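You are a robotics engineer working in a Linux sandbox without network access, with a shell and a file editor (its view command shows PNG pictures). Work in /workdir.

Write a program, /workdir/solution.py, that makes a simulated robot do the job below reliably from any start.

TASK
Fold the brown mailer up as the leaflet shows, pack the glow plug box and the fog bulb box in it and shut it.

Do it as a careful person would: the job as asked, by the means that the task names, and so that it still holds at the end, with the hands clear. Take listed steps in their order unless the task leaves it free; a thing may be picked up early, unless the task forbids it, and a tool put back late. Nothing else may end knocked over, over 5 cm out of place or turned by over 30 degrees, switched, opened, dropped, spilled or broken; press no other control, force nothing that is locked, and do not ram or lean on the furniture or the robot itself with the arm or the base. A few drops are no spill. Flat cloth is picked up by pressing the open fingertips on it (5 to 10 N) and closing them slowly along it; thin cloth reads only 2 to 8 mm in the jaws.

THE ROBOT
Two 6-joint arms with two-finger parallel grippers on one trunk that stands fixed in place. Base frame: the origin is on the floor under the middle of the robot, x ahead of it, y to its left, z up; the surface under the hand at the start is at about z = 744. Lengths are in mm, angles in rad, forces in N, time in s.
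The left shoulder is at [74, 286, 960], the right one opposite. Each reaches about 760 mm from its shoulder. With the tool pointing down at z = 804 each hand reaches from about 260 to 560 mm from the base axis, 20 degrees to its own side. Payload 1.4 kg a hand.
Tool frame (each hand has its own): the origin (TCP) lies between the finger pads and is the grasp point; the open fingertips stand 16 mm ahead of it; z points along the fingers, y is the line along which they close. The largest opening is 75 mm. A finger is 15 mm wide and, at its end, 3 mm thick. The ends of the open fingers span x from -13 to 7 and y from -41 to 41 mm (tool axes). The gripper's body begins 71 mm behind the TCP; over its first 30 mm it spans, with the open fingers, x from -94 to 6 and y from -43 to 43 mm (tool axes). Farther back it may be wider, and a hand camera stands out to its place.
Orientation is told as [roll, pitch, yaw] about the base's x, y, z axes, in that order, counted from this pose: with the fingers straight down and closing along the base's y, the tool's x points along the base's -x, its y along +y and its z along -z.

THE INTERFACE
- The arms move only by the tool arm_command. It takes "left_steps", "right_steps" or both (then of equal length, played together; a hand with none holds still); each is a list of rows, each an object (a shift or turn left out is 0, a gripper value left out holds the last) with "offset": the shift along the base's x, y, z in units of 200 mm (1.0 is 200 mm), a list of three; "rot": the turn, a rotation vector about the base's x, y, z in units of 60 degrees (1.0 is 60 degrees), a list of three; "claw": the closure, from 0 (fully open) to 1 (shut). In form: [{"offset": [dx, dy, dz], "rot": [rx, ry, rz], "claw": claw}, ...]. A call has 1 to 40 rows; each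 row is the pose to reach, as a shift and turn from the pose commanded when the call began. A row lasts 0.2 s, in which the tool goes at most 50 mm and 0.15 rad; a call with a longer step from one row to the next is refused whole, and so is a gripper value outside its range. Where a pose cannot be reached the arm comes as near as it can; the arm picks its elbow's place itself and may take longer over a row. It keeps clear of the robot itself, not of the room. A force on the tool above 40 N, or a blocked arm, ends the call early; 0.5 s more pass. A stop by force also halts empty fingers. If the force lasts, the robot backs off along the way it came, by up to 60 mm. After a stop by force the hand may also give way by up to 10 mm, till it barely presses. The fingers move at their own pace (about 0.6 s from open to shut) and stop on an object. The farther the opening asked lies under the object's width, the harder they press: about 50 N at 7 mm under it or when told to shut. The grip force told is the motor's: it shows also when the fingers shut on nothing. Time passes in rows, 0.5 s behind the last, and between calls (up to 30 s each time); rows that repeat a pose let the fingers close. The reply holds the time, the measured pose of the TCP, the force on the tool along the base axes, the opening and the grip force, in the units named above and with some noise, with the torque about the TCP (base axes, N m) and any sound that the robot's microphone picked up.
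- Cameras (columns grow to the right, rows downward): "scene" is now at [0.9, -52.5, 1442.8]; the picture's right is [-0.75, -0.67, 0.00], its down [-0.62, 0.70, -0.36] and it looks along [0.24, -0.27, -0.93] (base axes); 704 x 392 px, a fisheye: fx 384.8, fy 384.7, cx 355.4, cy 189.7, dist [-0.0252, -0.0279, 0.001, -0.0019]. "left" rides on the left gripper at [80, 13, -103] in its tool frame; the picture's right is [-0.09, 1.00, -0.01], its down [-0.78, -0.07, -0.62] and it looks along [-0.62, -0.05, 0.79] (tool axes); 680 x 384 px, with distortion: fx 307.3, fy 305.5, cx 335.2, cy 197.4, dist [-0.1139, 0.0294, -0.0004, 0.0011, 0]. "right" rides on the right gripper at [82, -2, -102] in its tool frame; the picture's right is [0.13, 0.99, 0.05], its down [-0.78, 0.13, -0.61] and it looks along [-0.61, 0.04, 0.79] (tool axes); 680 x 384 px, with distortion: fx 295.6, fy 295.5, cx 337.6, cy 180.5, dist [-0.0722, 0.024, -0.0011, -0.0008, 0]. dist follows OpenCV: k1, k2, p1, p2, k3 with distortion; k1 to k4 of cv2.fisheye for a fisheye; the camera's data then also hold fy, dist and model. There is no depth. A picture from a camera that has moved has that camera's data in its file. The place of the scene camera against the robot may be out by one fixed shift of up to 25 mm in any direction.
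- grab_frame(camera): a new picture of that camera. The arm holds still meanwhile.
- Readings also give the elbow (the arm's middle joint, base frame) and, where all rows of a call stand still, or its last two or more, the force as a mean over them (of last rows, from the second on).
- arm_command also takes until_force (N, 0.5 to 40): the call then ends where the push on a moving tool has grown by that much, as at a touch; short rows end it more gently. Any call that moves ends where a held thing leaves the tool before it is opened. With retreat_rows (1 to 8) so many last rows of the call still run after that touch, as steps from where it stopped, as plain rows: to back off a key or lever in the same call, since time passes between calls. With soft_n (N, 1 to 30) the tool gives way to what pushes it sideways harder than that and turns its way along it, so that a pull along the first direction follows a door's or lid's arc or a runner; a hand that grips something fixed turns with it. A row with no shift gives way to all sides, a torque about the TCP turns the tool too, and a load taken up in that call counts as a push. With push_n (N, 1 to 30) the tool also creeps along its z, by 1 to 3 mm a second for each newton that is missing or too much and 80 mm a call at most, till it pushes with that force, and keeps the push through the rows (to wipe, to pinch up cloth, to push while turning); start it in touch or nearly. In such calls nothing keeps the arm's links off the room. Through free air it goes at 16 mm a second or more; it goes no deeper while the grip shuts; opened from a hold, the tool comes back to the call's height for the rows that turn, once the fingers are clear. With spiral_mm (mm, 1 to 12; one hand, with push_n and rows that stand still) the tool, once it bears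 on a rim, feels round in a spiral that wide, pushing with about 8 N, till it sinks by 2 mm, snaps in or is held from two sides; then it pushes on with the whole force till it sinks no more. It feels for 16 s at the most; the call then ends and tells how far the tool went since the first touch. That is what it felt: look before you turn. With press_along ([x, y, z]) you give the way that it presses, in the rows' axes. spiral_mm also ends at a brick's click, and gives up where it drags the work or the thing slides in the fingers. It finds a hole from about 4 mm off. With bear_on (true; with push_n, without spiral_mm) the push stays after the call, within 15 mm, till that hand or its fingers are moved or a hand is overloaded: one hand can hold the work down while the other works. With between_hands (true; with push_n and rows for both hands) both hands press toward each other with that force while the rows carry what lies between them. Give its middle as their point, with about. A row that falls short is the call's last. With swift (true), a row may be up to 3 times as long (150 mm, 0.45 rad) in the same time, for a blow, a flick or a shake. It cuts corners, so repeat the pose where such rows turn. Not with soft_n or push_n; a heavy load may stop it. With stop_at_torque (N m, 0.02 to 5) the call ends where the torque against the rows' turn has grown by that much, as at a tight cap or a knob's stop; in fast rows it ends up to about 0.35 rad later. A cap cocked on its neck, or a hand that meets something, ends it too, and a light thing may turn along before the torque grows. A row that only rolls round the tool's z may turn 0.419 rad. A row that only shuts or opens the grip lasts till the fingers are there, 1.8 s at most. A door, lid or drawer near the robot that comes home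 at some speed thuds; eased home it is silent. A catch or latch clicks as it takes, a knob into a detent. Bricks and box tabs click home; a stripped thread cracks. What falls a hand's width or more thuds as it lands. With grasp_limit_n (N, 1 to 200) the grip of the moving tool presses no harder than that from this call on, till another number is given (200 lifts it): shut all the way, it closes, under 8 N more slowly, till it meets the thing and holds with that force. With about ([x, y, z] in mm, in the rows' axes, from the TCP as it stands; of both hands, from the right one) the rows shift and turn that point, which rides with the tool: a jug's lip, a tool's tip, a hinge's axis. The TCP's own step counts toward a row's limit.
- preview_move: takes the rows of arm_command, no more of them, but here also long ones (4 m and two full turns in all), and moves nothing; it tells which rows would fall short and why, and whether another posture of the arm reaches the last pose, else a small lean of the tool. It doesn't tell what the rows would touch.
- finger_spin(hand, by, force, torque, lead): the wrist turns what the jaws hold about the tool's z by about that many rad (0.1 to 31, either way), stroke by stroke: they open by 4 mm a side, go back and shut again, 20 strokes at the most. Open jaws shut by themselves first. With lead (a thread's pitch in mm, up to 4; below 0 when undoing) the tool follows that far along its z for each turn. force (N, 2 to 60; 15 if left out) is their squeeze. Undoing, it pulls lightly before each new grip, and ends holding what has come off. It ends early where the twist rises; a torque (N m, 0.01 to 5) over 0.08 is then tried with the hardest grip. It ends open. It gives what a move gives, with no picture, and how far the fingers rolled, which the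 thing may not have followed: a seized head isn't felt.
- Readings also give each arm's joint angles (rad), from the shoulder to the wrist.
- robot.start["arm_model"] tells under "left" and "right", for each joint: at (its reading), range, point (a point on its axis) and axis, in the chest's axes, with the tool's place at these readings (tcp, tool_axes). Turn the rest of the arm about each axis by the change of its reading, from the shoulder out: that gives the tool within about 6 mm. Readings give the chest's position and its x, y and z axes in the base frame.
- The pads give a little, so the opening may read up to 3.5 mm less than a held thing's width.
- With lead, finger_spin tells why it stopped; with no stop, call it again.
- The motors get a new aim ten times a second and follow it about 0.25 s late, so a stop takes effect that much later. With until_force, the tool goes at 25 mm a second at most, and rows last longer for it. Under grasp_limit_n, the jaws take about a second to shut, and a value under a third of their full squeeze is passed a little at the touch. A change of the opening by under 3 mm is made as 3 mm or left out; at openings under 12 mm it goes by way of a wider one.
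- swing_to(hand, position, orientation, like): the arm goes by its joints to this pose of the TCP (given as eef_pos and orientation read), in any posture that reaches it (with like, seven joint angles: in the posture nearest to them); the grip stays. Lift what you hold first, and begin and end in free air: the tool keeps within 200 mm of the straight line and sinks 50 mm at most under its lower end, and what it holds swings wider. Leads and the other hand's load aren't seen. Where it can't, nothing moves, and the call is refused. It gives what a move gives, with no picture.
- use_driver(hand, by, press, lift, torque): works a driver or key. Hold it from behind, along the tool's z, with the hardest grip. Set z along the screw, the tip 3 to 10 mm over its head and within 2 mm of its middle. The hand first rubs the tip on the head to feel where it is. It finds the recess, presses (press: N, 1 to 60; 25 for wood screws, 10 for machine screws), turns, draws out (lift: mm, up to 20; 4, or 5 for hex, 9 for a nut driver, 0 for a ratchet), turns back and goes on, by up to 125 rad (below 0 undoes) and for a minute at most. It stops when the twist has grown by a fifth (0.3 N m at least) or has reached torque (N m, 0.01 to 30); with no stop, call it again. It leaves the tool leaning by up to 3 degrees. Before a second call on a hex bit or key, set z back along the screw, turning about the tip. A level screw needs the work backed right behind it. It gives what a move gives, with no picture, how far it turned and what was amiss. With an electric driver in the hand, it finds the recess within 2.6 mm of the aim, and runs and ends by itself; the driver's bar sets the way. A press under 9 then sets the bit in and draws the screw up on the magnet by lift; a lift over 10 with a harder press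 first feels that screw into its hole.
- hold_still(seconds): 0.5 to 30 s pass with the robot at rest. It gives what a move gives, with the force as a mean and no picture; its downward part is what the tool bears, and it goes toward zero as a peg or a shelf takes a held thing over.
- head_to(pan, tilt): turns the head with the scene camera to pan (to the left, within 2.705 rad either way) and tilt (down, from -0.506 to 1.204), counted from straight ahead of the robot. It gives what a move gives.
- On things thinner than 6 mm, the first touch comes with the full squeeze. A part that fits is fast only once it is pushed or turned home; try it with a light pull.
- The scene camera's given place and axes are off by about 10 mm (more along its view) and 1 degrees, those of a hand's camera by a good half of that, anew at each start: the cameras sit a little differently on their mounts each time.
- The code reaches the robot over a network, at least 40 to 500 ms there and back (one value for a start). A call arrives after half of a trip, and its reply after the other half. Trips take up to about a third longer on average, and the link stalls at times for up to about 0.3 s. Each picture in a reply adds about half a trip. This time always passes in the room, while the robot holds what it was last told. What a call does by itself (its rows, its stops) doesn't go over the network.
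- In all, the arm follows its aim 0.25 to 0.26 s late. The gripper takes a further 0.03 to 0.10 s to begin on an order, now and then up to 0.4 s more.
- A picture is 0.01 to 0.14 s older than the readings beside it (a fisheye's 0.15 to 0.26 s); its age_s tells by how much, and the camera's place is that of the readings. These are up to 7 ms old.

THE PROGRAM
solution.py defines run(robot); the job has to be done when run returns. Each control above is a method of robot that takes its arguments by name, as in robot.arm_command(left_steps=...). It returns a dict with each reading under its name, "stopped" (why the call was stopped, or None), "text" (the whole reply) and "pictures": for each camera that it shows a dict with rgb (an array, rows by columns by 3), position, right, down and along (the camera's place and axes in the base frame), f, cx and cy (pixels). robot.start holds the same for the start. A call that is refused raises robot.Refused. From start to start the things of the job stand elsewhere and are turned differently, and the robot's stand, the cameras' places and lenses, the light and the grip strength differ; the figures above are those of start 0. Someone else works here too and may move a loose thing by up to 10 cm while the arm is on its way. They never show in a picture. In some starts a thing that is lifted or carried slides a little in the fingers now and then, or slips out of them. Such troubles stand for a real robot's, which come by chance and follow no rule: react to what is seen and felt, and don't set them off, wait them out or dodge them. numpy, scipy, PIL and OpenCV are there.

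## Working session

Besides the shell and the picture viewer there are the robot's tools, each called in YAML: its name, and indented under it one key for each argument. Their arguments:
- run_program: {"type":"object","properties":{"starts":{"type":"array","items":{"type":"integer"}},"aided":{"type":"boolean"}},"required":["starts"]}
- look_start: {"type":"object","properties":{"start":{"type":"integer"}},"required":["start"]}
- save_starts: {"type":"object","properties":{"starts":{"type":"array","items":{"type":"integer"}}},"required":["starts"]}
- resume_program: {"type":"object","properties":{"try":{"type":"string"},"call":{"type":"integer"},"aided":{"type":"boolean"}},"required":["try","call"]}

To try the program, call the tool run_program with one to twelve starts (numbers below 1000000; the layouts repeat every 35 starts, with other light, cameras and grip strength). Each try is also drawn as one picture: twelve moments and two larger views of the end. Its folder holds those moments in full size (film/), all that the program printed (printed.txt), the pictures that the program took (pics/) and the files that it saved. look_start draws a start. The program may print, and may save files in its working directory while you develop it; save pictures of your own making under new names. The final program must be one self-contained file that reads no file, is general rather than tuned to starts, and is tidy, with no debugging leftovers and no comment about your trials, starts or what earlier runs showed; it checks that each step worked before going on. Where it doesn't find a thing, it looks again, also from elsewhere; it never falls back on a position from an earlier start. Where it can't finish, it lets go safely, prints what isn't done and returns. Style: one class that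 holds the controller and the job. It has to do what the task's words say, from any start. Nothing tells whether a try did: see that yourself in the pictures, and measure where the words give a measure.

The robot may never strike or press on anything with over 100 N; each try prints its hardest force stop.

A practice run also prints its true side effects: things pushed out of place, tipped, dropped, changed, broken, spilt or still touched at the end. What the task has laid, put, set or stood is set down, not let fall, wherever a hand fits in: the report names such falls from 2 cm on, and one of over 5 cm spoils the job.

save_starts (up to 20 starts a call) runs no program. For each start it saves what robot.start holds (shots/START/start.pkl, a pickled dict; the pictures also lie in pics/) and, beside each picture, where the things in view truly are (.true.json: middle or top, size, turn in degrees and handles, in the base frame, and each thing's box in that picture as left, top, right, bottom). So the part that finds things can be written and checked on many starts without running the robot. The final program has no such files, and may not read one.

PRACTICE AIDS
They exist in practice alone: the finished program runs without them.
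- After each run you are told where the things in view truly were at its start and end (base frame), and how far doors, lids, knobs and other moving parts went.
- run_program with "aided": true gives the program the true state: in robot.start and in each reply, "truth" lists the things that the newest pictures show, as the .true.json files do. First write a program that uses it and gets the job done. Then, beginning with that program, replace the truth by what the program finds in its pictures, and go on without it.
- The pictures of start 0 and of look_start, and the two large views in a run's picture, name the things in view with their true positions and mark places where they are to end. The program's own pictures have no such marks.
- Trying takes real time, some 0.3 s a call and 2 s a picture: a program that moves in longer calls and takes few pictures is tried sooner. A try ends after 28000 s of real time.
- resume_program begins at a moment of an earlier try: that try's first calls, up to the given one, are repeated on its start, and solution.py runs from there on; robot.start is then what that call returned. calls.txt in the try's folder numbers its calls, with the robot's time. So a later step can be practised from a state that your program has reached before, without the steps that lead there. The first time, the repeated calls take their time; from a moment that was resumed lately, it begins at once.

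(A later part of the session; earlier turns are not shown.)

```bash
cd /workdir && cat src/h_job.py src/z_run.py src/f_pack.py src/g_lid.py
```

```text
    # ------------------------------------------------------------------------------------ the job
    def get_bearings(self):
        self.find_blank()
        require(self.calibrate() and self.survey(), 'the cameras do not agree on where the mailer lies')

    def let_go(self):
        """Sets down a box that is still held, opens the hands and draws them back out of the work."""
        self.reading = self.robot.hold_still(seconds=1)
        for kind, hand in self.packers.items():
            if self.is_laden(hand):
                self.withdraw(hand)
                self.set_aside(hand, kind)
        for hand in SIDE:
            tip, opening = self.where(hand), np.clip(self.width(hand) + 10, 34, OPEN)
            if norm(tip[:3, 3] * (1, 1.3, 1)) < 290:
                self.move({hand: [(tip, opening)] * 3 + [tip @ pose((0, 0, -90))]}, pace=20)
            self.park(hand)

    def attempt(self, *actions):
        """Does a step, and begins it anew after a setback."""
        for tries_left in reversed(range(TRIES)):
            try:
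                for action in actions:
                    action()
                return
            except (Failure, self.robot.Refused) as setback:
                print(f'Setback: {setback}.')
                log('SETBACK', setback)  # DEV
                for _ in range(2):
                    with suppress(Failure, self.robot.Refused):
                        self.let_go()
                        break
                require(tries_left, setback)

    def steps(self):
        steps = {'raise the front wall': self.raise_front,
                 'raise the back wall': self.raise_back,
                 'set the back wall upright': self.set_back,
                 **{f'fold the {hand} ears in': partial(self.fold_ears, hand) for hand in SIDE},
                 'roll the left wall': self.roll_left_side,
                 'roll the right wall': self.roll_right_side,
                 **{f'pack the {kind}': partial(self.pack, kind) for kind in (FOG, GLOW)},
                 'fold wings and tuck flap': self.fold_lid,
                 'shut the lid': self.shut_lid}
        return {'find the mailer': [self.get_bearings], 'make room': [self.make_room],
                **{name: [self.arrange, action] for name, action in steps.items()}}

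    def do(self):
        steps = self.steps()
        for name in list(steps):
            try:
                self.attempt(*steps[name])
            except Failure:
                print('Not done: ' + ', '.join(steps) + '.')
                return
            del steps[name]
        print('The mailer is folded, packed and shut.')


def run(robot):
    MailerJob(robot).do()
    # -------------------------------------------------------------------------------------- boxes
    def find_box(self, kind, camera='scene'):
        """Looks for a box on its broad or narrow face, notes its pose and size, and tells whether it showed whole."""
        picture, eye, level, fits = self.picture(camera), self.eye(camera), self.mailer[2, 3], []
        for patch in colour_patches(picture, BOX_HUE[kind]):
            x, y, _ = on_level(picture, eye, (patch.min(0) + patch.max(0)) / 2, level + 14)
            if not (120 < x < 800 and abs(y) < 750):
                continue
            unseen = 22 * self.is_inside((x, y, level))     # behind the front wall
            for (order, odds), yaw in product((([0, 1, 2], 1), ([0, 2, 1], 1.6)), (0, 60, 120)):
                size = BOX_SIZE[kind][order]
                box, scaled, miss = fit_box(picture, eye, patch, flat_pose(x, y, level + unseen, yaw), size - (0, 0, .85 * unseen),
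                                            (30, 30, .3, .003, .003, 1, .06))
                if abs(scaled[0] / size[0] - 1) < .16 and miss < (1.6 if camera == 'scene' else 4):
                    fits.append((odds * miss, pose((0, 0, -unseen)) @ box, size * scaled[0] / size[0]))
        if fits:
            self.boxes[kind] = min(fits, key=lambda fit: fit[0])[1:]
        self.fits = fits  # DEV
        return bool(fits)

    def search_box(self, kind):
        """Finds a box with the head camera or, where the robot hides it from that, with the hands' cameras."""
        if self.find_box(kind):
            return
        for x, y, yaw in ((300, 290, 80), (320, 260, -60), (420, 300, 10)):
            self.move({hand: [self.in_room((x, y * sign, self.mailer[2, 3] + 180), aim(yaw * sign))] for hand, sign in SIDE.items()}, rest=1)
            if any(self.find_box(kind, camera) for camera in (*SIDE, 'scene')):
                return
        raise Failure(f'the {kind} is nowhere to be seen')

    def by_box(self, hand, box, pitch, opening=0., height=7., along=3.):
        """A hand's station astride a box with this pose in the room."""
        box = inv(self.mailer) @ box
        return self.station(hand, carry(box, (along, 0, height)), box[:3, :3] @ aim(0, pitch, 0), opening)

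    def handier_end(self, hand, kind):
        """A box's pose turned end for end if that suits the hand better, and the room that its joints have then."""
        ends = [self.boxes[kind][0] @ flat_pose(0, 0, 0, yaw) for yaw in (0, 180)]
        rooms = [min(self.as_read(hand, inv(self.mailer) @ tip)[1], beam_room(tip) / 200)
                 for tip in (end @ pose((3, 0, 10), aim(0, BOX_PITCH[kind], 0)) for end in ends)]
        return ends[np.argmax(rooms)], max(rooms)

    def is_inside(self, place):
        """Whether a place in the room is between the finished walls."""
        return bool(self.locked) and np.all(abs(carry(inv(self.mailer), place)[:2]) < (50, 88))

    def is_packed(self, kind):
        return self.is_inside(self.boxes[kind][0][:3, 3])

    def take_box(self, hand, kind):
        """Has a close look at a box, picks it up gently and tells whether it is in the jaws."""
        seen, pitch, inside = self.handier_end(hand, kind)[0], BOX_PITCH[kind], self.is_packed(kind)
        if not inside:
            self.move({hand: [self.by_box(hand, seen, 0, OPEN, 80, -25)]}, rest=1)
            if not self.find_box(kind, hand):
                return False
        box, room = self.handier_end(hand, kind)
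        if room < 0 or abs(yaw_of(inv(seen) @ box)) > 40:
            return False
        opening, above = (self.boxes[kind][1][1] + 14, 95) if inside else (OPEN, 55)
        self.move({hand: [self.by_box(hand, box, pitch, opening, height) for height in (above, 7)]}, pace=20)
        self.move({hand: [self.by_box(hand, box, pitch)]}, rest=2, grasp_limit_n=BOX_GRIP)
        self.move({hand: [self.by_box(hand, box, pitch, height=22)]}, pace=15)
        return self.is_laden(hand)

    def box_in_hand(self, hand, kind):
        """The held box's pose in the hand's frame, as the hand's camera sees it."""
        pitch = BOX_PITCH[kind]
        guess = inv(pose((3, 0, 7 + 8 * sin(pitch)), aim(0, pitch, 0), (-1.5, 0, 0)))
        picture, eye = self.picture(hand), inv(self.mailer @ self.where(hand)) @ self.eye(hand)
        fits = [fit_box(picture, eye, patch, guess, self.boxes[kind][1], (10, 1, 3, .02, .1, .02, .005))
                for patch in colour_patches(picture, BOX_HUE[kind])]
        log('in hand',[(to_vector(inv(guess)@f[0])*[1,1,1,57,57,57],round(f[2],1)) for f in fits if f[2]<9])  # DEV
        return min([(guess, None, 6)] + fits, key=lambda fit: fit[2])[0]

    def put_in(self, hand, kind, yaw, *places):
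        """Sets the held box down on the mailer's floor, slides it to a last place and lets go."""
        axes = pitched(aim(yaw, BOX_PITCH[kind], yaw), 4 * abs(sin(yaw)))
        self.move({hand: [pose((0, 0, 70)) @ self.goal(hand), self.sided(hand, (-20, 230, 90), aim(0, BOX_PITCH[kind], 0))]})
        foot = self.box_in_hand(hand, kind)[:3, 3]
        self.look()

        def over(place, height):
            return pose((*place, CARD + height), axes, foot)

        self.move({hand: [over((-25, 190 * SIDE[hand]), 78), over(places[0], 72)]})
        self.move({hand: [over(places[0], height) for height in (35, 8, 3)] + [over(places[-1], height) for height in (3, -2)]}, pace=10)
        require(carry(self.where(hand), foot)[2] < 16, f'the {kind} does not go down to the floor')
        self.move({hand: [(self.where(hand), self.width(hand) + 7)]}, rest=1)
        self.move({hand: [pose(by) @ self.goal(hand) for by in ((0, 0, 30), (0, 0, 75))]}, pace=15, grasp_limit_n=200)
        self.withdraw(hand)

    def pack(self, kind):
        """The fog bulb box goes along a side wall, the glow plug box across the rest of the floor."""
        hand, side = self.packers[kind], SIDE[self.packers[GLOW]]
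        self.park()
        self.search_box(kind)
        if self.handier_end(hand, kind)[1] < .02 and not self.is_packed(kind):
            self.draw_box_near(hand, kind)
            self.park()
            self.search_box(kind)
        require(self.take_box(hand, kind), f'the {hand} hand has missed the {kind}')
        self.boxes[kind][1][1] = self.width(hand) + 1
        width = self.boxes[FOG][1][1]
        if kind == FOG:
            self.put_in(hand, kind, 0, (4, -side * (64 - width / 2)))
        else:
            self.put_in(hand, kind, -90 * side, (-3, side * (26 + width) / 2), (3, side * width / 2))
        self.look()
        require(not self.find_box(kind) or self.is_packed(kind), f'the {kind} lies outside the mailer')
        self.boxes[FOG][1][1] = width

    # ---------------------------------------------------------------------------------------- lid
    def by_lid(self, hand, point, tilt, opening=0., finger=0, force=(0, 0, 0), swing=(0, 0, 0), panel='lid'):
        """A hand's station astride the plane of the lid or of a part of it, with point and force as on the flat blank."""
        card = panel_poses({**self.folds, 'left wing': self.angle(hand + ' wing')})[panel.replace('right', 'left')]
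        place = carry(card, np.add(point, (0, 0, CARD / 2)))
        axes = card[:3, :3] @ turn(np.radians(swing)) @ pitched(aim(-90, tilt, -90), -90)
        return self.sided(hand, place, axes, opening, finger, card[:3, :3] @ force, lowest=False)

    def grip_lid(self, hand):
        self.move({hand: [self.by_lid(hand, (190, 165, 0), 52, 50), self.by_lid(hand, LID_GRIP, 72, 50)]})
        self.move({hand: [self.by_lid(hand, LID_GRIP, 72, opening) for opening in (50, 35, 20, 0, 0)]})
        self.require_card(hand, 'lid')
        self.turn_lid([hand], LID_GRIP)

    def turn_lid(self, hands, spot, angle=4.):
        """Sets the lid about upright with the hands that hold it, and bears the mailer down on the table."""
        self.folds['lid'], press = angle, 15 / len(hands)
        self.move({hand: [self.by_lid(hand, spot, 70, force=(-press * cos(angle), 0, press * sin(angle)))] for hand in hands}, pace=12)

    def twist(self, hand, panel):
        """Starts the crease of a wing or the flap by turning it in the jaws, which doesn't push the mailer about."""
        spot, end = (245, 62, 0) if panel == 'flap' else (168, 108, 0), 70

        def at(angle, opening=0., out=0.):
            self.folds[panel] = angle
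            return self.by_lid(hand, np.add(spot, (out / 3, out, 0)), 66, opening, panel=panel)

        self.look_again()
        start = self.angle(panel)
        if start > 40:
            return
        self.move({hand: [at(start, 44, out) for out in (60, 0)]})
        self.move({hand: [at(start, opening) for opening in (44, 20, 0, 0)]})
        self.require_card(hand, panel)
        self.move({hand: [at(angle) for angle in np.linspace(start, end, 8)]}, pace=20)
        self.move({hand: [at(angle) for angle in np.linspace(end, .45 * end, 5)]}, pace=10)
        self.move({hand: [at(.45 * end, 30, out) for out in (0, 0, 50)]}, pace=25)

    def over_crease(self, hand, panel, angle, radius, push=0., gap=0.):
        """A hand's station with its near finger on a wing or the flap, and its far finger behind the lid."""
        off = gap + np.interp(angle, (0, 90, 180), (5, 4, 1.5))
        out, inward = radius * cos(angle) + off * sin(angle), radius * sin(angle) - off * cos(angle)
        opening = max(0, inward + np.interp(angle, (110, 150, 180), (16, 6, -2)))
        along, across = -push * sin(angle) * (angle < 150), push * max(cos(angle - 10), 0)
        if panel == 'flap':
            return self.by_lid(hand, (220 + out, 0, inward), 38, opening, -1, (along, 0, across))
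        return self.by_lid(hand, (WING_GRIP[0], 86.7 + out, inward), 68, opening, -1, (0, along, across))

    def crease(self, hand, panel):
        """Folds a wing flat onto the lid. The flap is bent less, as its spring has to keep the mailer shut."""
        (push, end), start = (4, 130) if panel == 'flap' else (2.5, 180), self.folds[panel]
        self.move({hand: [self.over_crease(hand, panel, start, radius, gap=20) for radius in (65, 32)]})
        self.move({hand: [self.over_crease(hand, panel, angle, 31, push) for angle in np.linspace(start, 110, 8)]}, pace=8)
        self.move({hand: [self.over_crease(hand, panel, angle, 29, push) for angle in range(120, end + 1, 10)]},
                  pace=10, rest=3, grasp_limit_n=15)
        self.folds[panel] = min(end, 172)
        self.require_card(hand, panel, 2)

    def ease(self, panels):
        """Lets wings or the flap spring back slowly, and leaves."""
        self.move({hand: [self.over_crease(hand, panel, angle, 25) for angle in np.linspace(self.folds[panel] - 12, 55, 11)]
                   + [self.over_crease(hand, panel, 55, 25, gap=40)] for hand, panel in panels.items()}, pace=10, grasp_limit_n=200)
        self.folds.update({panel: .53 * self.folds[panel] for panel in panels.values()})
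        self.move({hand: [self.by_lid(hand, (265 if panel == 'flap' else 180, 165, -5), 48)]
                   for hand, panel in panels.items()})

    def fold_lid(self):
        """Bends in the tuck flap and both wings, while one hand or the other holds the lid."""
        fresh = self.angle('left wing') < 70
        if fresh:
            self.grip_lid('right')
            if self.angle('flap') < 52:
                self.twist('left', 'flap')
                self.crease('left', 'flap')
                self.ease({'left': 'flap'})
                self.look_again()
                require(self.angle('flap') > 50, 'the tuck flap does not stay bent')
            self.twist('left', 'left wing')
        self.crease('left', 'left wing')
        self.turn_lid(['left'], WING_GRIP)
        if fresh:
            self.move({'right': [self.by_lid('right', spot, 72, 40) for spot in (LID_GRIP, LID_GRIP, (170, 165, 0))]}, pace=25)
        self.twist('right', 'right wing')
        self.crease('right', 'right wing')
        self.turn_lid(SIDE, WING_GRIP)
        self.ease({hand: hand + ' wing' for hand in SIDE})
        self.look()
        require(self.angle('left wing', 'right wing') > 78, 'the wings do not stay bent')

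    def square_wing(self, hand):
        """Pushes a wing that has stayed too far in back out."""
        axes = pitched(aim(-90, 12, -90), 38)
        self.move({hand: [self.sided(hand, (x, y, 125), axes) for x, y in ((-30, 165), (-25, 58))]})
        self.move({hand: [self.sided(hand, (x, y, 125), axes) for x, y in ((24, 58), (24, 79), (24, 79), (24, 68), (-30, 68))]}, pace=12)
        self.move({hand: [self.sided(hand, (-40, 165, 150), axes)]})
        self.folds[hand + ' wing'] = 86
        self.look()

    def over_corner(self, rise, angle, press=0., gap=0.):
        """The left hand's station astride the corner of lid and flap, with the lid at a rise from the level."""
        pitch, outward = np.interp(rise, (20, 90), (36, -2)), np.array([sin(rise), 0, cos(rise)])
        near, corner = (on_panel('flap', (x, 0, -gap), 90, 90 - rise, bend) for x, bend in ((250, angle), (220, 0)))
        near -= 4 * np.array([sin(pitch), 0, -cos(pitch)])
        force = press * (min(3.5, sin(rise) / max(cos(rise), .1)) * np.cross((0, 1, 0), outward) - outward)
        opening = (corner - near) @ outward / sin(rise + pitch) + np.interp(angle, (102, 118), (9, 0))
        return self.station('left', near, pitched(aim(-90, 30, -90), pitch), opening, -1, force, lowest=False)

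    def on_lid(self, rise, press, pitch=12., opening=62., off=0.):
        """The left hand's station with its far finger on the lid."""
        place = on_panel('lid', (190, 0, -4 - off), 90, 90 - rise)
        return self.station('left', place, pitched(aim(-90, 30, -90), pitch), opening, 1, (0, 0, -press), lowest=False)

    def shut_lid(self):
        """Wedges the lid's corner into the jaws, which bends the flap in, steers it behind the front wall and presses."""
        for hand in SIDE:
            if self.angle(hand + ' wing') > 98 and self.angle('lid') < 10:
                self.square_wing(hand)
        start, flap = max(90 - self.angle('lid'), 30), self.angle('flap')
        above, opening = self.over_corner(start, flap, gap=12)
        self.move({'left': [(pose((0, y, z)) @ above, opening) for y, z in ((150, 35), (0, 35), (0, 0))]})
        self.move({'left': [self.over_corner(start, angle, press) for angle, press in np.linspace((flap, 0), (118, 2), 6)]}, pace=7)
        self.move({'left': [self.over_corner(rise, 120, 2) for rise in np.linspace(start, 18, 12)]}, pace=7)
        self.move({'left': [self.on_lid(17, 3, 20, 44), self.on_lid(15, 4)]}, pace=8)
        self.move({'left': [self.on_lid(rise, press) for rise, press in ((8, 6), (0, 6), (0, 12), (0, 12), (0, 0))]
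                   + [self.on_lid(0, 0, off=25)]}, pace=6)
        self.folds.update(lid=90, flap=90)
        self.withdraw('left')
        self.park()
        self.look()
        self.move({'left': [self.sided('left', (0, 170, 140), aim(-90, 10, -90), OPEN)]}, rest=1)
        self.look('left')     # a lid that stands ajar only shows from the side
        self.park()
        require(self.angle('lid') > 82, 'the lid does not stay shut')
```

```bash
cd /workdir && cat src/c_calib.py src/d_slide.py; cat tmp/lg.py; cat dev/harness.py; cat dev/final.py
```

```text
    # -------------------------------------------------------------- the flat blank as a yardstick
    def picture(self, camera):
        return self.robot.grab_frame(camera=camera)['pictures'][camera]

    def eye(self, camera):
        """Where a camera truly is in the room."""
        if camera == 'scene':
            return self.scene_camera
        return self.mailer @ self.where(camera) @ self.mount[camera] @ from_vector(self.arm_error[camera][12:])

    def top_view(self, picture, image, cell, height):
        """An image of the head camera laid out on a level plane: rows along x from 0, columns along y from -800."""
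        x, y = np.mgrid[0:1000:cell, -800:800:cell]
        return sample(image, project(picture, self.scene_camera, np.stack([x, y, 0 * x + height], -1)))

    def search_blank(self, picture):
        """The flat blank's rough pose in a picture of the head camera, or None."""
        cell, half, height = 5, 60, self.mailer[2, 3]
        warmth, light = (self.top_view(picture, image, cell, height) for image in warmth_and_light(picture))
        middle = np.s_[60:140, 80:240]
        warmth = warmth - np.nanpercentile(warmth[middle], 35)
        card = np.float32((warmth > .15) & (warmth < .8) & (light > np.nanpercentile(light[middle], 45)))
        card, best = np.pad(card, half), (.6, None)
        for yaw in range(0, 360, 3):
            shape = np.zeros((2 * half + 1, 2 * half + 1), np.float32)
            for *_, outline in PANELS.values():
                corners = outline @ flat_pose(0, 0, 0, yaw)[:2, :2].T / cell + half
                cv2.fillPoly(shape, [np.int32(np.round(16 * corners[:, ::-1]))], 1, shift=4)
            scores = cv2.matchTemplate(card, 2 * shape - cv2.dilate(shape, np.ones((9, 9))), cv2.TM_CCORR)
            row, column = np.unravel_index(scores.argmax(), scores.shape)
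            if scores.max() / shape.sum() > best[0]:
                best = scores.max() / shape.sum(), flat_pose(row * cell, column * cell - 800, height, yaw)
        return best[1]

    def find_blank(self):
        """Turns the head till it has the flat blank in view."""
        self.park()
        for pan, tilt in ((0, 1.03), (.3, 1.03), (-.3, 1.03), (0, .8)):
            self.reading = self.robot.head_to(pan=pan, tilt=tilt)
            picture = self.picture('scene')
            self.scene_camera = stated_camera(picture)
            found = self.search_blank(picture)
            if found is not None:
                self.mailer = found
                return
        raise Failure('the flat mailer is nowhere to be seen')

    def calibrate(self):
        """Looks at the blank from many sides and works out the errors of both arms and all cameras."""
        views = [((330, 130, 130), 0, 0, 0), ((340, 130, 70), 10, 28, 10), ((430, 170, 100), -10, 25, -70),
                 ((400, 200, 60), -10, 45, -80), ((480, 170, 100), -70, 22, -45), ((420, 160, 110), -120, 8, -110),
                 ((390, 230, 80), -90, 20, -90), ((340, 160, 80), -50, 0, 0)]
        middle = carry(self.mailer, (50, 0, 0))
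        shift = np.array([np.clip(middle[0] - 450, -70, 20), np.clip(middle[1], -70, 70), middle[2]])
        shots = {hand: [] for hand in SIDE}
        self.arm_error = {hand: 0 * ARM_DOUBT for hand in SIDE}
        for place, yaw, tilt, toward in views:
            self.move({hand: [self.in_room(shift + np.multiply(place, (1, sign, 1)), aim(sign * yaw, tilt, sign * toward))]
                       for hand, sign in SIDE.items()}, rest=1)
            for hand in SIDE:
                shots[hand].append(self.picture(hand))
        sights, tips = {}, {}
        for hand, pictures in shots.items():
            fits = [register_on_blank(picture, inv(self.mailer) @ stated_camera(picture)) for picture in pictures]
            sights[hand] = [(stated_camera(picture) @ inv(self.mount[hand]), camera)
                            for picture, (camera, agreeing) in zip(pictures, fits) if agreeing > 80]
            brightest = np.float32(np.max([picture['rgb'][..., 0] for picture in pictures], 0))
            tips[hand] = [find_fingertip(brightest, near)
                          for near in project(pictures[0], self.mount[hand], FINGER_CORNERS)]
        if min(map(len, sights.values())) < 5:
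            return False

        def unpack(x):
            return self.mailer @ flat_pose(*x[:4]), dict(zip(SIDE, x[4:].reshape(2, -1) * ARM_DOUBT))

        def misses(x):
            mailer, errors = unpack(x)
            result = []
            for hand, error in errors.items():
                mount = self.mount[hand] @ from_vector(error[12:])
                result += list((project(shots[hand][0], mount, FINGER_CORNERS) - tips[hand]).ravel() / .4)
                for read, camera in sights[hand]:
                    miss = to_vector(mount @ inv(mailer @ camera) @ self.corrected(hand, read, error))
                    result += list(miss / [.7, .7, .7, .003, .003, .003])
            return np.r_[x[4:], result]

        fit = least_squares(misses, np.zeros(4 + 2 * len(ARM_DOUBT)), loss='soft_l1', f_scale=2.5, max_nfev=25)
        self.mailer, self.arm_error = unpack(fit.x)
        return np.percentile(abs(fit.fun), 90) < 3

    def survey(self):
        """Works out where the head camera truly is, and what else in its view has the colour of card."""
        self.park()
        picture = self.picture('scene')
        camera, agreeing = register_on_blank(picture, inv(self.mailer) @ self.scene_camera, 25)
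        moved = norm((self.mailer @ camera - self.scene_camera)[:3, 3])
        self.scene_camera = self.mailer @ camera
        card = card_and_shade(picture)[0]
        blank = silhouette(mailer_outlines(picture, camera, 0 * STATE_DOUBT), tuple(map(slice, (0, 0), card.shape)))
        self.backdrop = cv2.dilate(np.uint8((card > .3) & (cv2.dilate(blank, np.ones((13, 13))) == 0)), np.ones((5, 5))) > 0
        self.find_table(picture)
        return agreeing > 200 and moved < 80

    def hidden(self, picture):
        """The pixels of the head camera that the arms and their beam may cover."""
        beam = [(x, way * y, 920) for x, way in ((160, 1), (-100, -1)) for y in range(-360, 361, 90)]
        mask = cv2.fillPoly(np.zeros(picture['rgb'].shape[:2], np.uint8), [np.int32(project(picture, self.scene_camera, beam))], 1)
        for hand in SIDE:
            tip = self.mailer @ self.where(hand)
            camera, body, wrist = np.c_[carry(tip, HAND_BALLS[:, :3]), HAND_BALLS[:, 3] + 4]
            joint = wrist + (0, 0, 50, 50)
            for ends in (((*tip[:3, 3], self.opening[hand] / 2 + 12), body), (body, wrist), (camera, wrist), (joint, joint),
                         (joint - (0, 0, 0, 40), (*self.reading[hand + '_elbow'], 65))):
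                for *place, radius in np.linspace(*ends, 8):
                    pixel = np.nan_to_num(project(picture, self.scene_camera, place), nan=-999)
                    cv2.circle(mask, np.int32(pixel), int(picture['f'] * radius / norm(place - self.scene_camera[:3, 3])), 1, -1)
        return mask > 0

    def look(self, by='scene', **held):
        """Finds where the mailer lies and how far each crease is folded, but for those held at known angles."""
        picture, level, fixed = self.picture(by), self.mailer[2, 3], {**held, **self.locked}
        camera = pose((0, 0, -level)) @ self.eye(by)
        card, shade = card_and_shade(picture)
        known = np.ones_like(card)
        if by == 'scene':
            known *= ((card > .95) | ~self.hidden(picture)) & ((card < .05) | ~self.backdrop)
        for patch in (patch for hue in BOX_HUE.values() for patch in colour_patches(picture, hue)):
            for thickness in (-1, 4):
                cv2.drawContours(known, [np.int32(patch + .5)], 0, 0, thickness)
        self.folds.update(fixed)
        expected, unchanged = (np.array([*self.mailer[:2, 3], yaw_of(self.mailer), *(folds.get(name, 0) for name in CREASES)])
                               for folds in (self.folds, {**self.seen_folds, **fixed}))
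        free = np.array([True] * 3 + [name in self.folds and name not in fixed for name in CREASES])
        fit = partial(fit_mailer, picture, camera, cv2.merge([card, card * shade]), known, free)
        unlike, state = fit(expected)
        for guess in (expected, unchanged):
            if unlike > .04:
                other = fit(search_mailer(picture, camera, (2 * card - 1) * known, guess))
                unlike, state = other if other[0] < .7 * unlike else (unlike, state)
        self.unlike = unlike  # DEV
        require(unlike < .15, 'the mailer is not seen as it should be')
        self.mailer = flat_pose(*state[:2], level, state[2])
        self.folds = {name: angle for name, angle in zip(CREASES, state[3:]) if name in self.folds}
        self.seen_folds = dict(self.folds)

    def look_again(self, **held):
        """A look in the midst of a step, which can't go on if the mailer has left its place."""
        before = self.mailer
        self.look(**held)
        require(self.lies_at(before, 1.8), 'the mailer has moved')

    def angle(self, *creases):
        """The least angle of these creases."""
        return min(self.folds.get(name, 0) for name in creases)

    def find_table(self, picture):
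        """Notes what bounds the free part of the table: its near edge, and the foot of the bright leaflet."""
        cell = 2
        warmth, light = (self.top_view(picture, image, cell, self.mailer[2, 3]) for image in warmth_and_light(picture))
        around = carry(self.mailer, RIM + 25 * RIM_OUT)[:, 1::-1] / cell + (800 / cell, 0)
        things = cv2.dilate(np.uint8(abs(warmth - np.nanmedian(sample(warmth, around))) > .2), np.ones((13, 13)))
        slope = np.nan_to_num(gaussian_filter1d(np.log(light + 20), 1, 0, order=1)) * (things == 0)
        ridge = abs(slope) == cv2.dilate(abs(slope), np.ones((5, 1)))
        x, y = np.mgrid[0:1000:cell, -800:800:cell]
        near = ridge & (abs(slope) > .02) & (x > BEAM_SHADOW) & (abs(y) < 550)
        far = ridge & (slope > .04) & (x > 520) & (x < 900) & (abs(y) < 450)
        self.edge = strongest_line(x[near], y[near], 100, 400)[0]
        line, ends = strongest_line(x[far], y[far], 540, 900)
        self.leaflet = np.array([(np.polyval(line, y), y) for y in np.arange(ends[0] - 40, ends[1] + 40, 10)])

    # -------------------------------------------------------------------------------- making room
    def drag(self, ways, yaws, press, over):
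        """Presses shut fingers on a thing and takes it along, each hand through places in the room.

        The fingertips trail, so that friction eases them instead of wedging them, and their lag is made up at the end."""
        def at(hand, step, height=0., down=0., along=0.):
            heading = ways[hand][-1] - ways[hand][0]
            axes = pitched(aim(yaws[step], -12, np.degrees(np.arctan2(heading[1], heading[0]))), 10)
            tip = self.in_room(ways[hand][step] + (0, 0, height), axes)
            force = along * heading / (norm(heading) + 3) - (0, 0, down)
            return self.station(hand, tip[:3, 3], tip[:3, :3], force=force @ self.mailer[:3, :3])

        done = (self.move({hand: [at(hand, 0, height) for height in (over, 25)] for hand in ways})
                and self.move({hand: [at(hand, 0, 5), at(hand, 0, 0, press)]
                               + [at(hand, step, 0, press, .6 * press) for step in range(len(yaws))] for hand in ways}, pace=16))
        for _ in range(2):
            lags = {hand: (carry(inv(self.mailer), way[-1]) - self.where(hand)[:3, 3]) * (1, 1, 0) for hand, way in ways.items()}
            done = (done and max(map(norm, lags.values())) > 5
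                    and self.move({hand: [pose(lag) @ self.goal(hand)] for hand, lag in lags.items()}, pace=10))
        self.move({hand: [pose((0, 0, rise)) @ self.where(hand) for rise in (0, 20, over)] for hand in ways}, pace=25)

    def on_table(self, places):
        """How far places lie behind the table's near edge."""
        return places[..., 0] - np.polyval(self.edge, places[..., 1])

    def leaflet_room(self, mailer):
        """How far the mailer at a pose stays from the leaflet, which leans back."""
        poses = panel_poses(self.folds)
        corners = carry(mailer, np.vstack([carry(poses[name], np.c_[panel[3], 0 * panel[3][:, 0]]) for name, panel in PANELS.items()]))
        gaps = self.leaflet - corners[:, None, :2] + np.outer(corners[:, 2] - mailer[2, 3], (.2, 0))[:, None]
        return np.maximum(gaps[..., 0], abs(gaps[..., 1]) - 5).min()

    def workplace(self, best, yaw):
        """The pose ahead of the robot, near a distance, where the mailer is on the table and clear of the leaflet."""
        def merit(mailer):
            borne = self.on_table(carry(mailer, [(-45, 70, 0), (-45, -70, 0)] + [(-85, -160, 0)] * bool(yaw))).min()
            return min(borne, self.leaflet_room(mailer), 25) - .2 * abs(mailer[0, 3] - best)

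        return max((flat_pose(x, 0, self.mailer[2, 3], yaw) for x in range(best - 20, 430, 5)), key=merit)

    def slide_toward(self, target, most_turn):
        """One stroke that takes the mailer toward a pose, with the hands on the spots where they reach best."""
        start, flat = self.mailer, self.angle('back') < 10
        twist = np.clip(yaw_of(inv(start) @ target), -most_turn, most_turn)
        ways = [[pose((1 - share) * carry(start, HUB) + share * (carry(target, HUB) - (nearer, 0, 0)),
                      turn([0, 0, np.radians(yaw_of(start) + share * angle)]), HUB) for share in np.linspace(0, 1, 7)]
                for angle, nearer in ((twist, 0), (twist, 15), (twist, 30), (0, 30))]
        way = max(ways, key=lambda way: min(12, *map(self.leaflet_room, way[1:])))
        spots = np.array([(x, y, CARD) for x in range(-20 if self.folds else -80, 241, 20) for y in range(-180, 181, 20)
                          if abs(x) <= 20 or flat and abs(y) <= 60])
        places = np.array([carry(frame, spots) for frame in way])
        unfit = (norm(places[..., :2] - (400, 0), axis=2) + abs(places[..., 0] - 400)
                 + 10 * np.maximum(0, np.maximum(25 - self.on_table(places), 315 - places[..., 0]))).max(0)
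        crowded = 10 * np.maximum(0, 215 - (places[:, :, None, 1] - places[:, None, :, 1]).min(0))
        chosen = divmod((unfit + unfit[:, None] + crowded).argmin(), len(spots))
        strokes = norm(places[-1] - places[0], axis=1)[:, None] + .1
        places[-1] += (places[-1] - places[-2]) * 6 / strokes * np.interp(strokes, (0, 7, 50), (0, 8, 26))     # fingers slip
        self.drag({hand: places[:, spot] for hand, spot in zip(SIDE, chosen)},
                  np.linspace(-.5, .5, len(way)) * yaw_of(inv(start) @ way[-1]), 6, 110 if self.folds else 50)
        self.mailer = way[-1]

    def lies_at(self, target, slack=1.):
        return norm((self.mailer - target)[:2, 3] / (14, 20)) < slack and abs(yaw_of(inv(self.mailer) @ target)) < 5 * slack

    def is_parked(self, hand, kind):
        box, size = self.boxes[kind]
        return (min(carry(box, BOX_CORNERS * size)[:, 1] * SIDE[hand]) > WORK_WIDTH
                and self.handier_end(hand, kind)[1] > .04)

    def draw_box_near(self, hand, kind):
        """Drags a box that the hand can't get astride of a little way."""
        box, size = self.boxes[kind]
        top = carry(box, (0, 0, size[2]))
        way = (max(380, np.polyval(self.edge, 350 * SIDE[hand]) + 80), 350 * SIDE[hand], top[2]) - top
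        yaw = np.copysign(90, top[1] - 300 * SIDE[hand])
        self.drag({hand: top + np.outer((-3, 40, 85), way / norm(way))}, [yaw] * 3, 3, 60)

    def parking_spot(self, hand):
        y = (WORK_WIDTH + 45) * SIDE[hand]
        return flat_pose(max(360, np.polyval(self.edge, y) + 85), y, self.mailer[2, 3], 0)

    def set_aside(self, hand, kind):
        """Sets a held box down on its hand's side of the table."""
        for height, pace in ((22, 25), (5, 8)):
            self.move({hand: [self.by_box(hand, self.parking_spot(hand), BOX_PITCH[kind], height=height)]}, pace=pace)
        self.move({hand: [(pose((0, 0, rise)) @ self.where(hand), OPEN) for rise in (0, 0, 0, 0, 60)]}, pace=25, grasp_limit_n=200)

    def park_box(self, hand, kind):
        """Gets a box on its way to the side, and tells whether there was room for that."""
        if np.any(np.all(abs(carry(inv(self.parking_spot(hand)) @ self.mailer, RIM)[:, :2]) < (65, 45), 1)):
            return False
        if self.handier_end(hand, kind)[1] < .03:
            self.draw_box_near(hand, kind)
        elif self.take_box(hand, kind):
            self.set_aside(hand, kind)
        self.park(hand)
        return True

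    def make_room(self):
        """Sets the boxes aside and lays the blank askew ahead of the robot, as front and back wall are best raised."""
        target = self.workplace(365, 32)
        for _ in range(16):
            self.park()
            self.look()
            for kind in BOX_HUE:
                self.search_box(kind)
            self.packers = dict(zip(sorted(self.boxes, key=lambda kind: -self.boxes[kind][0][1, 3]), SIDE))
            astray = [(hand, kind) for kind, hand in self.packers.items() if not self.is_parked(hand, kind)]
            if not astray and self.lies_at(target):
                return
            if not any(self.park_box(*both) for both in astray):
                self.slide_toward(target, 0 if astray else 60)
        raise Failure('there is no room to fold the mailer')

    def arrange(self):
        """Looks at the mailer and brings it to where it is best worked on, by the means that its state allows."""
        for _ in range(8):
            self.look()
            target = self.workplace(365, 32) if self.angle('back') < 22 else self.workplace(425, 0)
            tray = self.angle('back') > 70 or 'left back ear' in self.folds
            if self.lies_at(target, 2 if tray else 1.2) or self.angle('lid') > 20:
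                return
            if tray:
                hand = 'left' if self.mailer[1, 3] > 0 else 'right'
                self.grip_front(hand)
                self.release_front(hand, bool(self.locked))
            else:
                self.slide_toward(target, 60)
                self.withdraw(*SIDE)
        raise Failure('the mailer does not stay in its place')


# lg.py run from to : compact log (angles only when changed)
import sys,re,glob
d=sorted(glob.glob(f'/workdir/runs/*{sys.argv[1]}*'))[-1]; a,b=(list(map(int,sys.argv[2:4]))+[0,9999][len(sys.argv[2:4]):]); n=0; last={}
def ch(m):
    k,v=m[1],int(m[2])
    if abs(last.get(k,0)-v)<2: return ''
    last[k]=v; return m[0]
def mm(m):
    v=list(map(float,re.split('[ |/]',m[1])))
    if 'M' in last and max(abs(p-q) for p,q in zip(v,last['M']))<2: return ''
    last['M']=v; return m[0]
for l in open(d+'/log.txt'):
    m=re.match(r'(\d+) ',l); l=l.rstrip()
    if m: n=int(m[1])
    if a<=n<=b and not l.startswith(('  true','at ')):
        if m:
            l=re.sub(r' e\(([^)]*)\)',lambda m:'' if max(abs(float(v)) for v in m[1].split())<4.5 else 'e('+' '.join('%.0f'%float(v) for v in m[1].split())+')',l)
            l=re.sub(r' F\(([^)]*)\)',lambda m:'' if max(abs(float(v)) for v in m[1].split())<6 else m[0][1:],l)
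            l=re.sub(r' M\(([^)]*)\)',mm,re.sub(r' (\w+)=(-?\d+)',ch,l)).replace(' w0','')
        print(re.sub(r'\(the readings.*|; the commanded.*|out of reach, approached as far as the arm can|the force on the tool passed|stopped in','',l)[:170])

# ======================= development harness =======================
import pickle, base64, zlib, copy, traceback, time
np.set_printoptions(precision=1,suppress=True,linewidth=220)
SHORT={'front wall':'F','back wall':'B','lid':'L','tuck flap':'T'}
class Spy:
    def __init__(s,robot):
        s.r=robot; s.start=robot.start; s.Refused=robot.Refused; s.n=N0; s.f=open('log.txt','w'); s.T={}; s.rec=[]; s.states={}; s.job=None; s.fresh=[]; s.take(robot.start)
    def log(s,*a): print(*a,file=s.f,flush=True)
    def take(s,r):
        s.fresh=[]
        for t in r.get('truth',[]) or []:
            k=t['name'].replace('brown mailer','').strip() or 'M'; s.T[k]=t; s.fresh.append(k)
    def ang(s):
        o=''
        if 'M' in s.fresh:
            m=s.T['M']; d=carry(inv(s.job.mailer),m['centre'])-[0,0,1.5]; o='M(%.0f %.0f %.0f|%.0f/%d) '%(*d,(m['yaw']+90-yaw_of(s.job.mailer)+90)%180-90,m['tilt'])
        return o+' '.join(SHORT.get(k,''.join(w[0] for w in k.split()))+'=%.0f'%s.T[k]['now'] for k in sorted(s.fresh) if abs(s.T[k].get('now',0))>1.5 and (SHOW is None or any(w in k for w in SHOW)))
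    def save(s):
        if s.job is not None: s.states[s.n]=pickle.dumps({k:v for k,v in s.job.__dict__.items() if k not in('robot','reading')})
    def __getattr__(s,name):
        fn=getattr(s.r,name)
        def call(**kw):
            s.save(); r=fn(**kw); s.n+=1; s.take(r); j=s.job
            s.rec.append(dict({k:v for k,v in r.items() if k!='pictures'},n=s.n,call=name,cam=kw.get('camera')))
            if name=='arm_command':
                j.reading=r; o=[]
                for h in SIDE:
                    if h+'_steps' in kw:
                        st=kw[h+'_steps'][-1]; a=j.ordered[h]; R=turn(np.array(st['rot'])*np.radians(60))@a[:3,:3]
                        g=inv(j.mailer)@j.corrected(h,pose(a[:3,3]-16*a[:3,2]+200*np.array(st['offset']),R,(0,0,-16)),j.arm_error[h])
                        o.append('%s(%.0f %.0f %.0f) e(%.1f %.1f %.1f) F(%.0f %.0f %.0f) w%.0f'%(h[0],*g[:3,3],*(j.where(h)-g)[:3,3],*r[h+'_wrist_force'],r[h+'_gripper_width']))
                ex=[l[:150] for l in r['text'].split('\n') if not l.startswith(('left_','right_','chest','head','time_s','left joints','right joints','taken','stops so far'))]
                s.log(s.n,*o,s.ang(),*(['!!']+ex if ex else []))
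            return r
        return call
def run(robot):
    global N0,FROM
    STATE,N0,FROM='',0,''
    if STATES and robot.start.get('time_s',1)>0:
        r=robot.start; FROM,N0=k=min(STATES,key=lambda k:abs(STATES[k][0]-r['time_s'])+norm(np.subtract(STATES[k][1],list(r['left_eef_pos'])+list(r['right_eef_pos'])))); STATE=STATES[k][2]
    spy=Spy(robot); spy.log('from',FROM,N0)
    if STATE:
        j=Dev.__new__(Dev); j.__dict__.update(pickle.loads(zlib.decompress(base64.b85decode(STATE)))); j.robot=spy; j.reading=robot.start
    else: j=Dev(spy)
    spy.job=j
    global log; log=spy.log
    try: j.main()
    except Exception: spy.log(traceback.format_exc()[-900:])
    finally:
        spy.save(); spy.log('t=',j.reading.get('time_s')); pickle.dump((spy.rec,spy.states),open('rec.pkl','wb'))
SHOW=None
def true_mailer(s):
    T=s.robot.T; piv={'front wall':-56.5,'back wall':56.5,'left outer wall':98j,'right outer wall':-98j}
    a=[complex(*T['M']['centre'][:2])]; b=[0]; th=[]
    for k in piv:
        if k in s.robot.fresh: a.append(complex(*T[k]['pivot'][:2])); b.append(piv[k]); th.append(complex(*T[k]['axis'][:2])*1j/piv[k]*abs(piv[k]))
    if not th: y=yaw_of(s.mailer); return flat_pose(*T['M']['centre'][:2],0,y+(T['M']['yaw']+180-y)%180-90)
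    a=np.array(a);b=np.array(b); t=np.angle(((a-a.mean())*np.conj(b-b.mean())).sum()/1e4+np.mean(th)); c=a.mean()-b.mean()*np.exp(1j*t)
    return flat_pose(c.real,c.imag,0,np.degrees(t))
def sync(s):
    if not hasattr(s,'t2w'): s.t2w=s.mailer@inv(true_mailer(s))
    s.mailer=s.t2w@true_mailer(s)
def pics(s,*c):
    for k in c: s.picture({'s':'scene','l':'left','r':'right'}[k])
MailerJob.sync=sync; MailerJob.pics=pics

LONG={k:{'front':'front wall','back':'back wall','flap':'tuck flap'}.get(k,k.replace('outer','outer wall').replace('inner','inner wall').replace('top','wall top').replace('wing','lid wing')) for k in PANELS}
real_look=MailerJob.look
def logged_look(s,**k):
    try: real_look(s,**k)
    finally:
        T=s.robot.T; o='%d look (%.0f %.0f|%.0f) u%.2f'%(s.robot.n,*s.mailer[:2,3],yaw_of(s.mailer),s.unlike)
        if 'M' in s.robot.fresh and hasattr(s,'t2w'):
            d=inv(s.t2w@true_mailer(s))@s.mailer; e=[(n,s.angle(n)-T[v]['now']) for n,v in LONG.items() if v in s.robot.fresh]
            if norm(d[:2,3])>3 or abs(yaw_of(d))>1.5: o+=' ERR(%.0f %.0f|%.0f)'%(*d[:2,3],yaw_of(d))
            o+=''.join(' ERR %s:%.0f'%x for x in e if abs(x[1])>7)
        last=getattr(s,'logged',{}); s.logged=dict(s.folds)
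        log(o,*['%s:%.0f'%(''.join(w[0] for w in n.split()) if ' ' in n else n,v) for n,v in s.folds.items() if abs(v-last.get(n,0))>2.5 and n not in s.locked])
MailerJob.look=logged_look
real_survey=MailerJob.survey
def survey(s):
    r=real_survey(s)
    if 'M' in s.robot.fresh: s.t2w=s.mailer@inv(true_mailer(s))
    return r
MailerJob.survey=survey
def go(s,a=0,b=99):
    for i,(name,acts) in list(enumerate(s.steps().items()))[a:b]:
        log('#',i,name,'@',s.robot.n); s.attempt(*acts)
MailerJob.go=go

def tbox(s):
    for k in BOX_HUE:
        if k in s.robot.fresh:
            t=s.robot.T[k]; w=s.t2w@flat_pose(*t['centre'][:2],0,t['yaw']); b=inv(s.mailer)@w
            log('  true',k[:4],b[:2,3],'yaw %.0f'%yaw_of(b),t['size'],t['tilt'],t['foot_top_z'],*(['est err',(s.boxes[k][0]-w)[:2,3],'%.1f'%((yaw_of(inv(w)@s.boxes[k][0])+90)%180-90),s.boxes[k][1]] if k in s.boxes else []))
MailerJob.tbox=tbox
# writes the final solution.py (or, with "log", one with the harness's logging round it)
import glob,re,py_compile
src=''.join(open(f).read() for f in sorted(glob.glob('/workdir/src/[a-z]_*.py')))
open('/workdir/solution.py','w').write(re.sub(r'.*# DEV\n','',src)); py_compile.compile('/workdir/solution.py',doraise=True)
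```

```bash
cd /workdir && python3 tmp/lg.py 080_start78 183 226; echo ------; python3 tmp/lg.py 081_start78 224 262
```

```text
183 look (432 2|1) u0.00 front:49 ro:42
# 7 roll the left wall @ 183
184 look (432 2|1) u0.00
185 l(-100 61 63) w46 M(7 3 1|0/0) B=63 F=50 lbe=90 lfe=91 low=36 L=3 rfe=91 row=39
186 l(-71 61 24) w2 F=55
187 l(-57 61 27) w2 M(7 1 1|1/0) F=87 rbe=90
188 l(-57 61 27)e(5 -2 2)F(2 -1 6) w2 M(14 3 2|1/0)
189 look (432 0|2) u0.00 front:87
190 r(165 -63 140) M(7 3 2|-1/0)
191 r(125 -63 161) B=80 L=5
192 r(125 -153 162)e(-1 -1 -6)
193 look (432 1|1) u0.00 back:84
194 r(5 -95 56) w28
195 r(5 -95 19) w28
196 r(7 -96 19) w28
197 r(7 -96 19) w3 M(6 1 1|-0/0) rbe=93 rfe=93
198 r(-33 -109 -18)e(32 13 21)F(-5 -3 25) w3 B=92 rfe=91 row=37
199 r(-10 -100 -4)e(12 5 10)F(-4 -2 16) w2
200 look (432 -1|1) u0.00 back:95
201 l(-60 61 96) w32 M(6 3 1|-0/0)
202 l(-96 293 150) w32
203 l(2 63 173)
204 l(26 63 177) M(13 4 1|-3/0) L=-9
205 l(26 163 177)
206 look (439 -1|-2) u0.00 back:91 lid:-8 lbe:88
207 l(-8 182 29) M(5 4 1|-0/0)
208 l(-8 100 94) liw=2 low=89 lwt=3
209 l(-10 84 31) w38 liw=55 lwt=76
210 l(-7 95 10) w8 liw=111 lwt=69
211 r(-7 -212 127) w28 M(4 -1 2|-0/0) F=85
212 l(-23 108 -3)e(19 -29 11)F(-2 5 21) w13 M(9 -18 1|-0/0) liw=102 lwt=78 row=33
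213 l(-7 95 10) w8 M(6 5 2|-0/0) B=83 F=83 liw=108 lwt=73
214 l(-23 108 -3)e(17 -31 9)F(1 7 20) w12 M(11 -20 1|-0/0) liw=103 low=91 lwt=78
215 l(-7 95 10) w8 M(9 4 2|-1/0) liw=109 lwt=71
216 l(-23 108 -3)e(16 -32 9)F(-2 8 21) w11 M(16 -20 1|-0/0) liw=105 lwt=75
217 l(-7 95 10) w8 M(11 4 2|-1/0) liw=110 lwt=70
218 l(-23 108 -3)e(16 -32 8)F(-0 9 22) w11 M(17 -20 1|-0/0) liw=108 lwt=72 row=35
219 l(-7 95 10) w9 M(13 3 2|-0/0) liw=115 lwt=65
220 l(-7 83 98) w75 M(12 -3 1|1/0) B=78 F=50 lfe=85 liw=63 low=52 lwt=37 L=-7
221 l(-119 287 150) w75 rbe=90
SETBACK the tabs of the left wall do not click home
223 l(-222 394 218) w75
224 r(-195 -406 218) w75
225 look (446 -7|-2) u0.00 front:48 back:79 lo:52 ro:37 lt:35 li:61
226 l(-101 61 63) w47 M(5 2 1|1/0)
------
225 look (446 -7|-2) u0.00 front:48 back:78 lo:52 ro:37 lt:35 li:61
226 l(-108 55 69) w47 M(5 2 1|1/0) B=78 F=50 lbe=89 lfe=85 liw=63 low=52 lwt=37 L=-7 rbe=90 rfe=90 row=35
227 l(-78 55 34) w3 M(5 0 1|1/0) F=55
228 l(-58 55 39) w3 B=76 F=86
229 l(-58 55 39)e(7 -2 2) w3 M(14 -2 2|-1/0)
230 look (433 -4|-1) u0.00 front:87 back:75
231 r(139 -63 154) M(5 3 1|0/0)
232 r(125 -63 161) M(3 3 1|0/0) B=79 L=-3
233 r(125 -153 161)
234 look (430 -4|-1) u0.00 back:79 lid:-5
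235 r(5 -95 56) w28 M(6 2 1|-0/0)
236 r(5 -95 19) w28
237 r(7 -95 18) w28
238 r(7 -95 18) w3
239 r(-32 -109 -17)e(32 14 20)F(-5 -2 25) w3 B=88 F=88
240 r(-9 -100 -3)e(12 6 9)F(-5 -2 13) w2
241 look (429 -4|-0) u0.00 back:85 lid:1
242 r(-7 -212 127) w28 B=79 F=86 row=32
243 r(-97 -287 150) w28
244 r(125 -63 161)
245 r(125 -63 161) M(4 1 1|0/0)
246 r(125 -153 161)
247 look (427 -5|-1) u0.00 back:76
248 r(5 -95 56) w28 M(6 2 1|1/0)
249 r(5 -95 19) w28
250 r(5 -95 19) w2
251 r(-32 -109 -17)e(34 13 21)F(-4 -1 23) w3 M(4 3 1|2/0) F=90 lfe=87
252 r(-9 -100 -3)e(14 6 11)F(-1 0 10) w2
253 look (425 -5|0) u0.00 back:83 lid:4
254 r(-7 -212 127) w28 M(7 1 1|-0/0) F=87 row=29
255 r(-96 -285 150) w28
256 r(125 -63 161)F(6 0 -0)
257 r(125 -63 161)
258 r(125 -153 161)
259 look (426 -7|-1) u0.00 back:76 lid:1
260 r(5 -95 56) w28 M(6 3 1|1/0)
261 r(5 -95 19) w28
262 r(8 -96 18) w28
```

```bash
cd /workdir && python3 tmp/lg.py 081_start78 262 300; grep -c . runs/081_start78/log.txt; grep -n SETBACK runs/081_start78/log.txt
```

```text
262 r(8 -96 18) w28 M(6 3 1|1/0) B=79 F=87 lbe=89 lfe=87 liw=63 low=52 lwt=37 rbe=90 rfe=90 row=30
263 r(8 -96 18) w2
264 r(-32 -109 -17)e(32 13 21)F(-6 -2 28) w2 B=83 F=90 rbe=92 rfe=92
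265 r(-9 -100 -3)e(14 6 13)F(-7 -3 24) w2 M(5 5 1|2/0)
266 look (425 -5|0) u0.00 lid:4
267 l(-61 55 108) w32 M(6 3 1|1/0) rbe=90 rfe=90
268 l(-94 295 150) w32 L=-3
269 l(2 63 173)
270 l(26 63 177) M(17 3 2|-4/0) F=92 L=-9 rbe=94 rfe=93
271 l(26 163 177)
272 look (437 -5|-4) u0.00 back:83 lid:-8
273 l(-7 126 50) w62 M(5 3 2|1/0)
274 l(-7 81 60) w47 M(10 0 3|-2/1) lfe=89 liw=66 low=79 lwt=43 rbe=96 rfe=95
275 l(-10 84 31)e(2 -2 12)F(-8 8 27) w40 M(10 -1 1|-3/0) lbe=106 liw=109 low=85 lwt=9
276 l(-7 95 10)e(12 -19 35)F(-3 1 12) w40 M(16 -6 1|-6/0) lbe=111 liw=113 low=89 lwt=6 rbe=100 rfe=98 !!  row 4 (left hand):  its limit at 46 N 
277 r(-7 -212 127) w28 B=88 F=68 liw=105 lwt=16 L=-6
278 l(-21 105 -6)e(27 -31 50)F(-2 2 8) w26 M(19 -12 1|-6/0) B=79 lbe=90 liw=112 lwt=18 !!  row 9 (left hand):  its limit at 44 N 
SETBACK a box has slipped out of the jaws
280 l(-130 285 150)e(98 -171 -41) M(14 -22 1|-3/0) lfe=86 liw=67 low=52 lwt=20 rbe=90 rfe=91 !!  row 5 (left hand): the held thing left the tool
282 l(-66 121 191) w34
283 l(-238 387 218) w75 B=77 F=54
284 r(-175 -410 218) w75
285 look (444 -30|-8) u0.00 ERR left top:10 ERR left inner:-10 front:51 back:79 rbe:91 lt:30 li:57
286 r(-100 -61 63) w46 M(5 2 1|1/0)
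287 r(-71 -61 24) w2 M(5 4 2|-0/0)
288 r(-57 -61 27) w3 F=87
289 r(-57 -61 27)e(7 2 2) w3 M(14 2 2|-1/0)
290 look (433 -0|-2) u0.00 ERR left inner:-10 front:87
291 r(-71 -61 24) w3 M(6 3 1|0/0) B=75 F=55
292 r(-103 -61 84) w39
293 r(-92 -293 150) w39
294 look (434 0|-3) u0.00 ERR left top:8 ERR left inner:-9 front:51
295 l(-107 55 71) w46
296 l(-78 55 34) w3 M(6 0 2|1/1)
297 l(-58 55 39) w3 M(8 -1 3|1/1) F=86
298 l(-58 55 39)e(6 -1 0) w3 M(13 -2 1|0/0)
299 look (432 -4|-1) u0.00 ERR left top:7 ERR left inner:-10 front:87 back:72
300 r(147 -63 150) M(5 2 1|1/0)
282
57:SETBACK a box has slipped out of the jaws
124:SETBACK a box has slipped out of the jaws
131:SETBACK the right hand has missed the front wall
199:SETBACK a box has slipped out of the jaws
257:SETBACK a box has slipped out of the jaws
```

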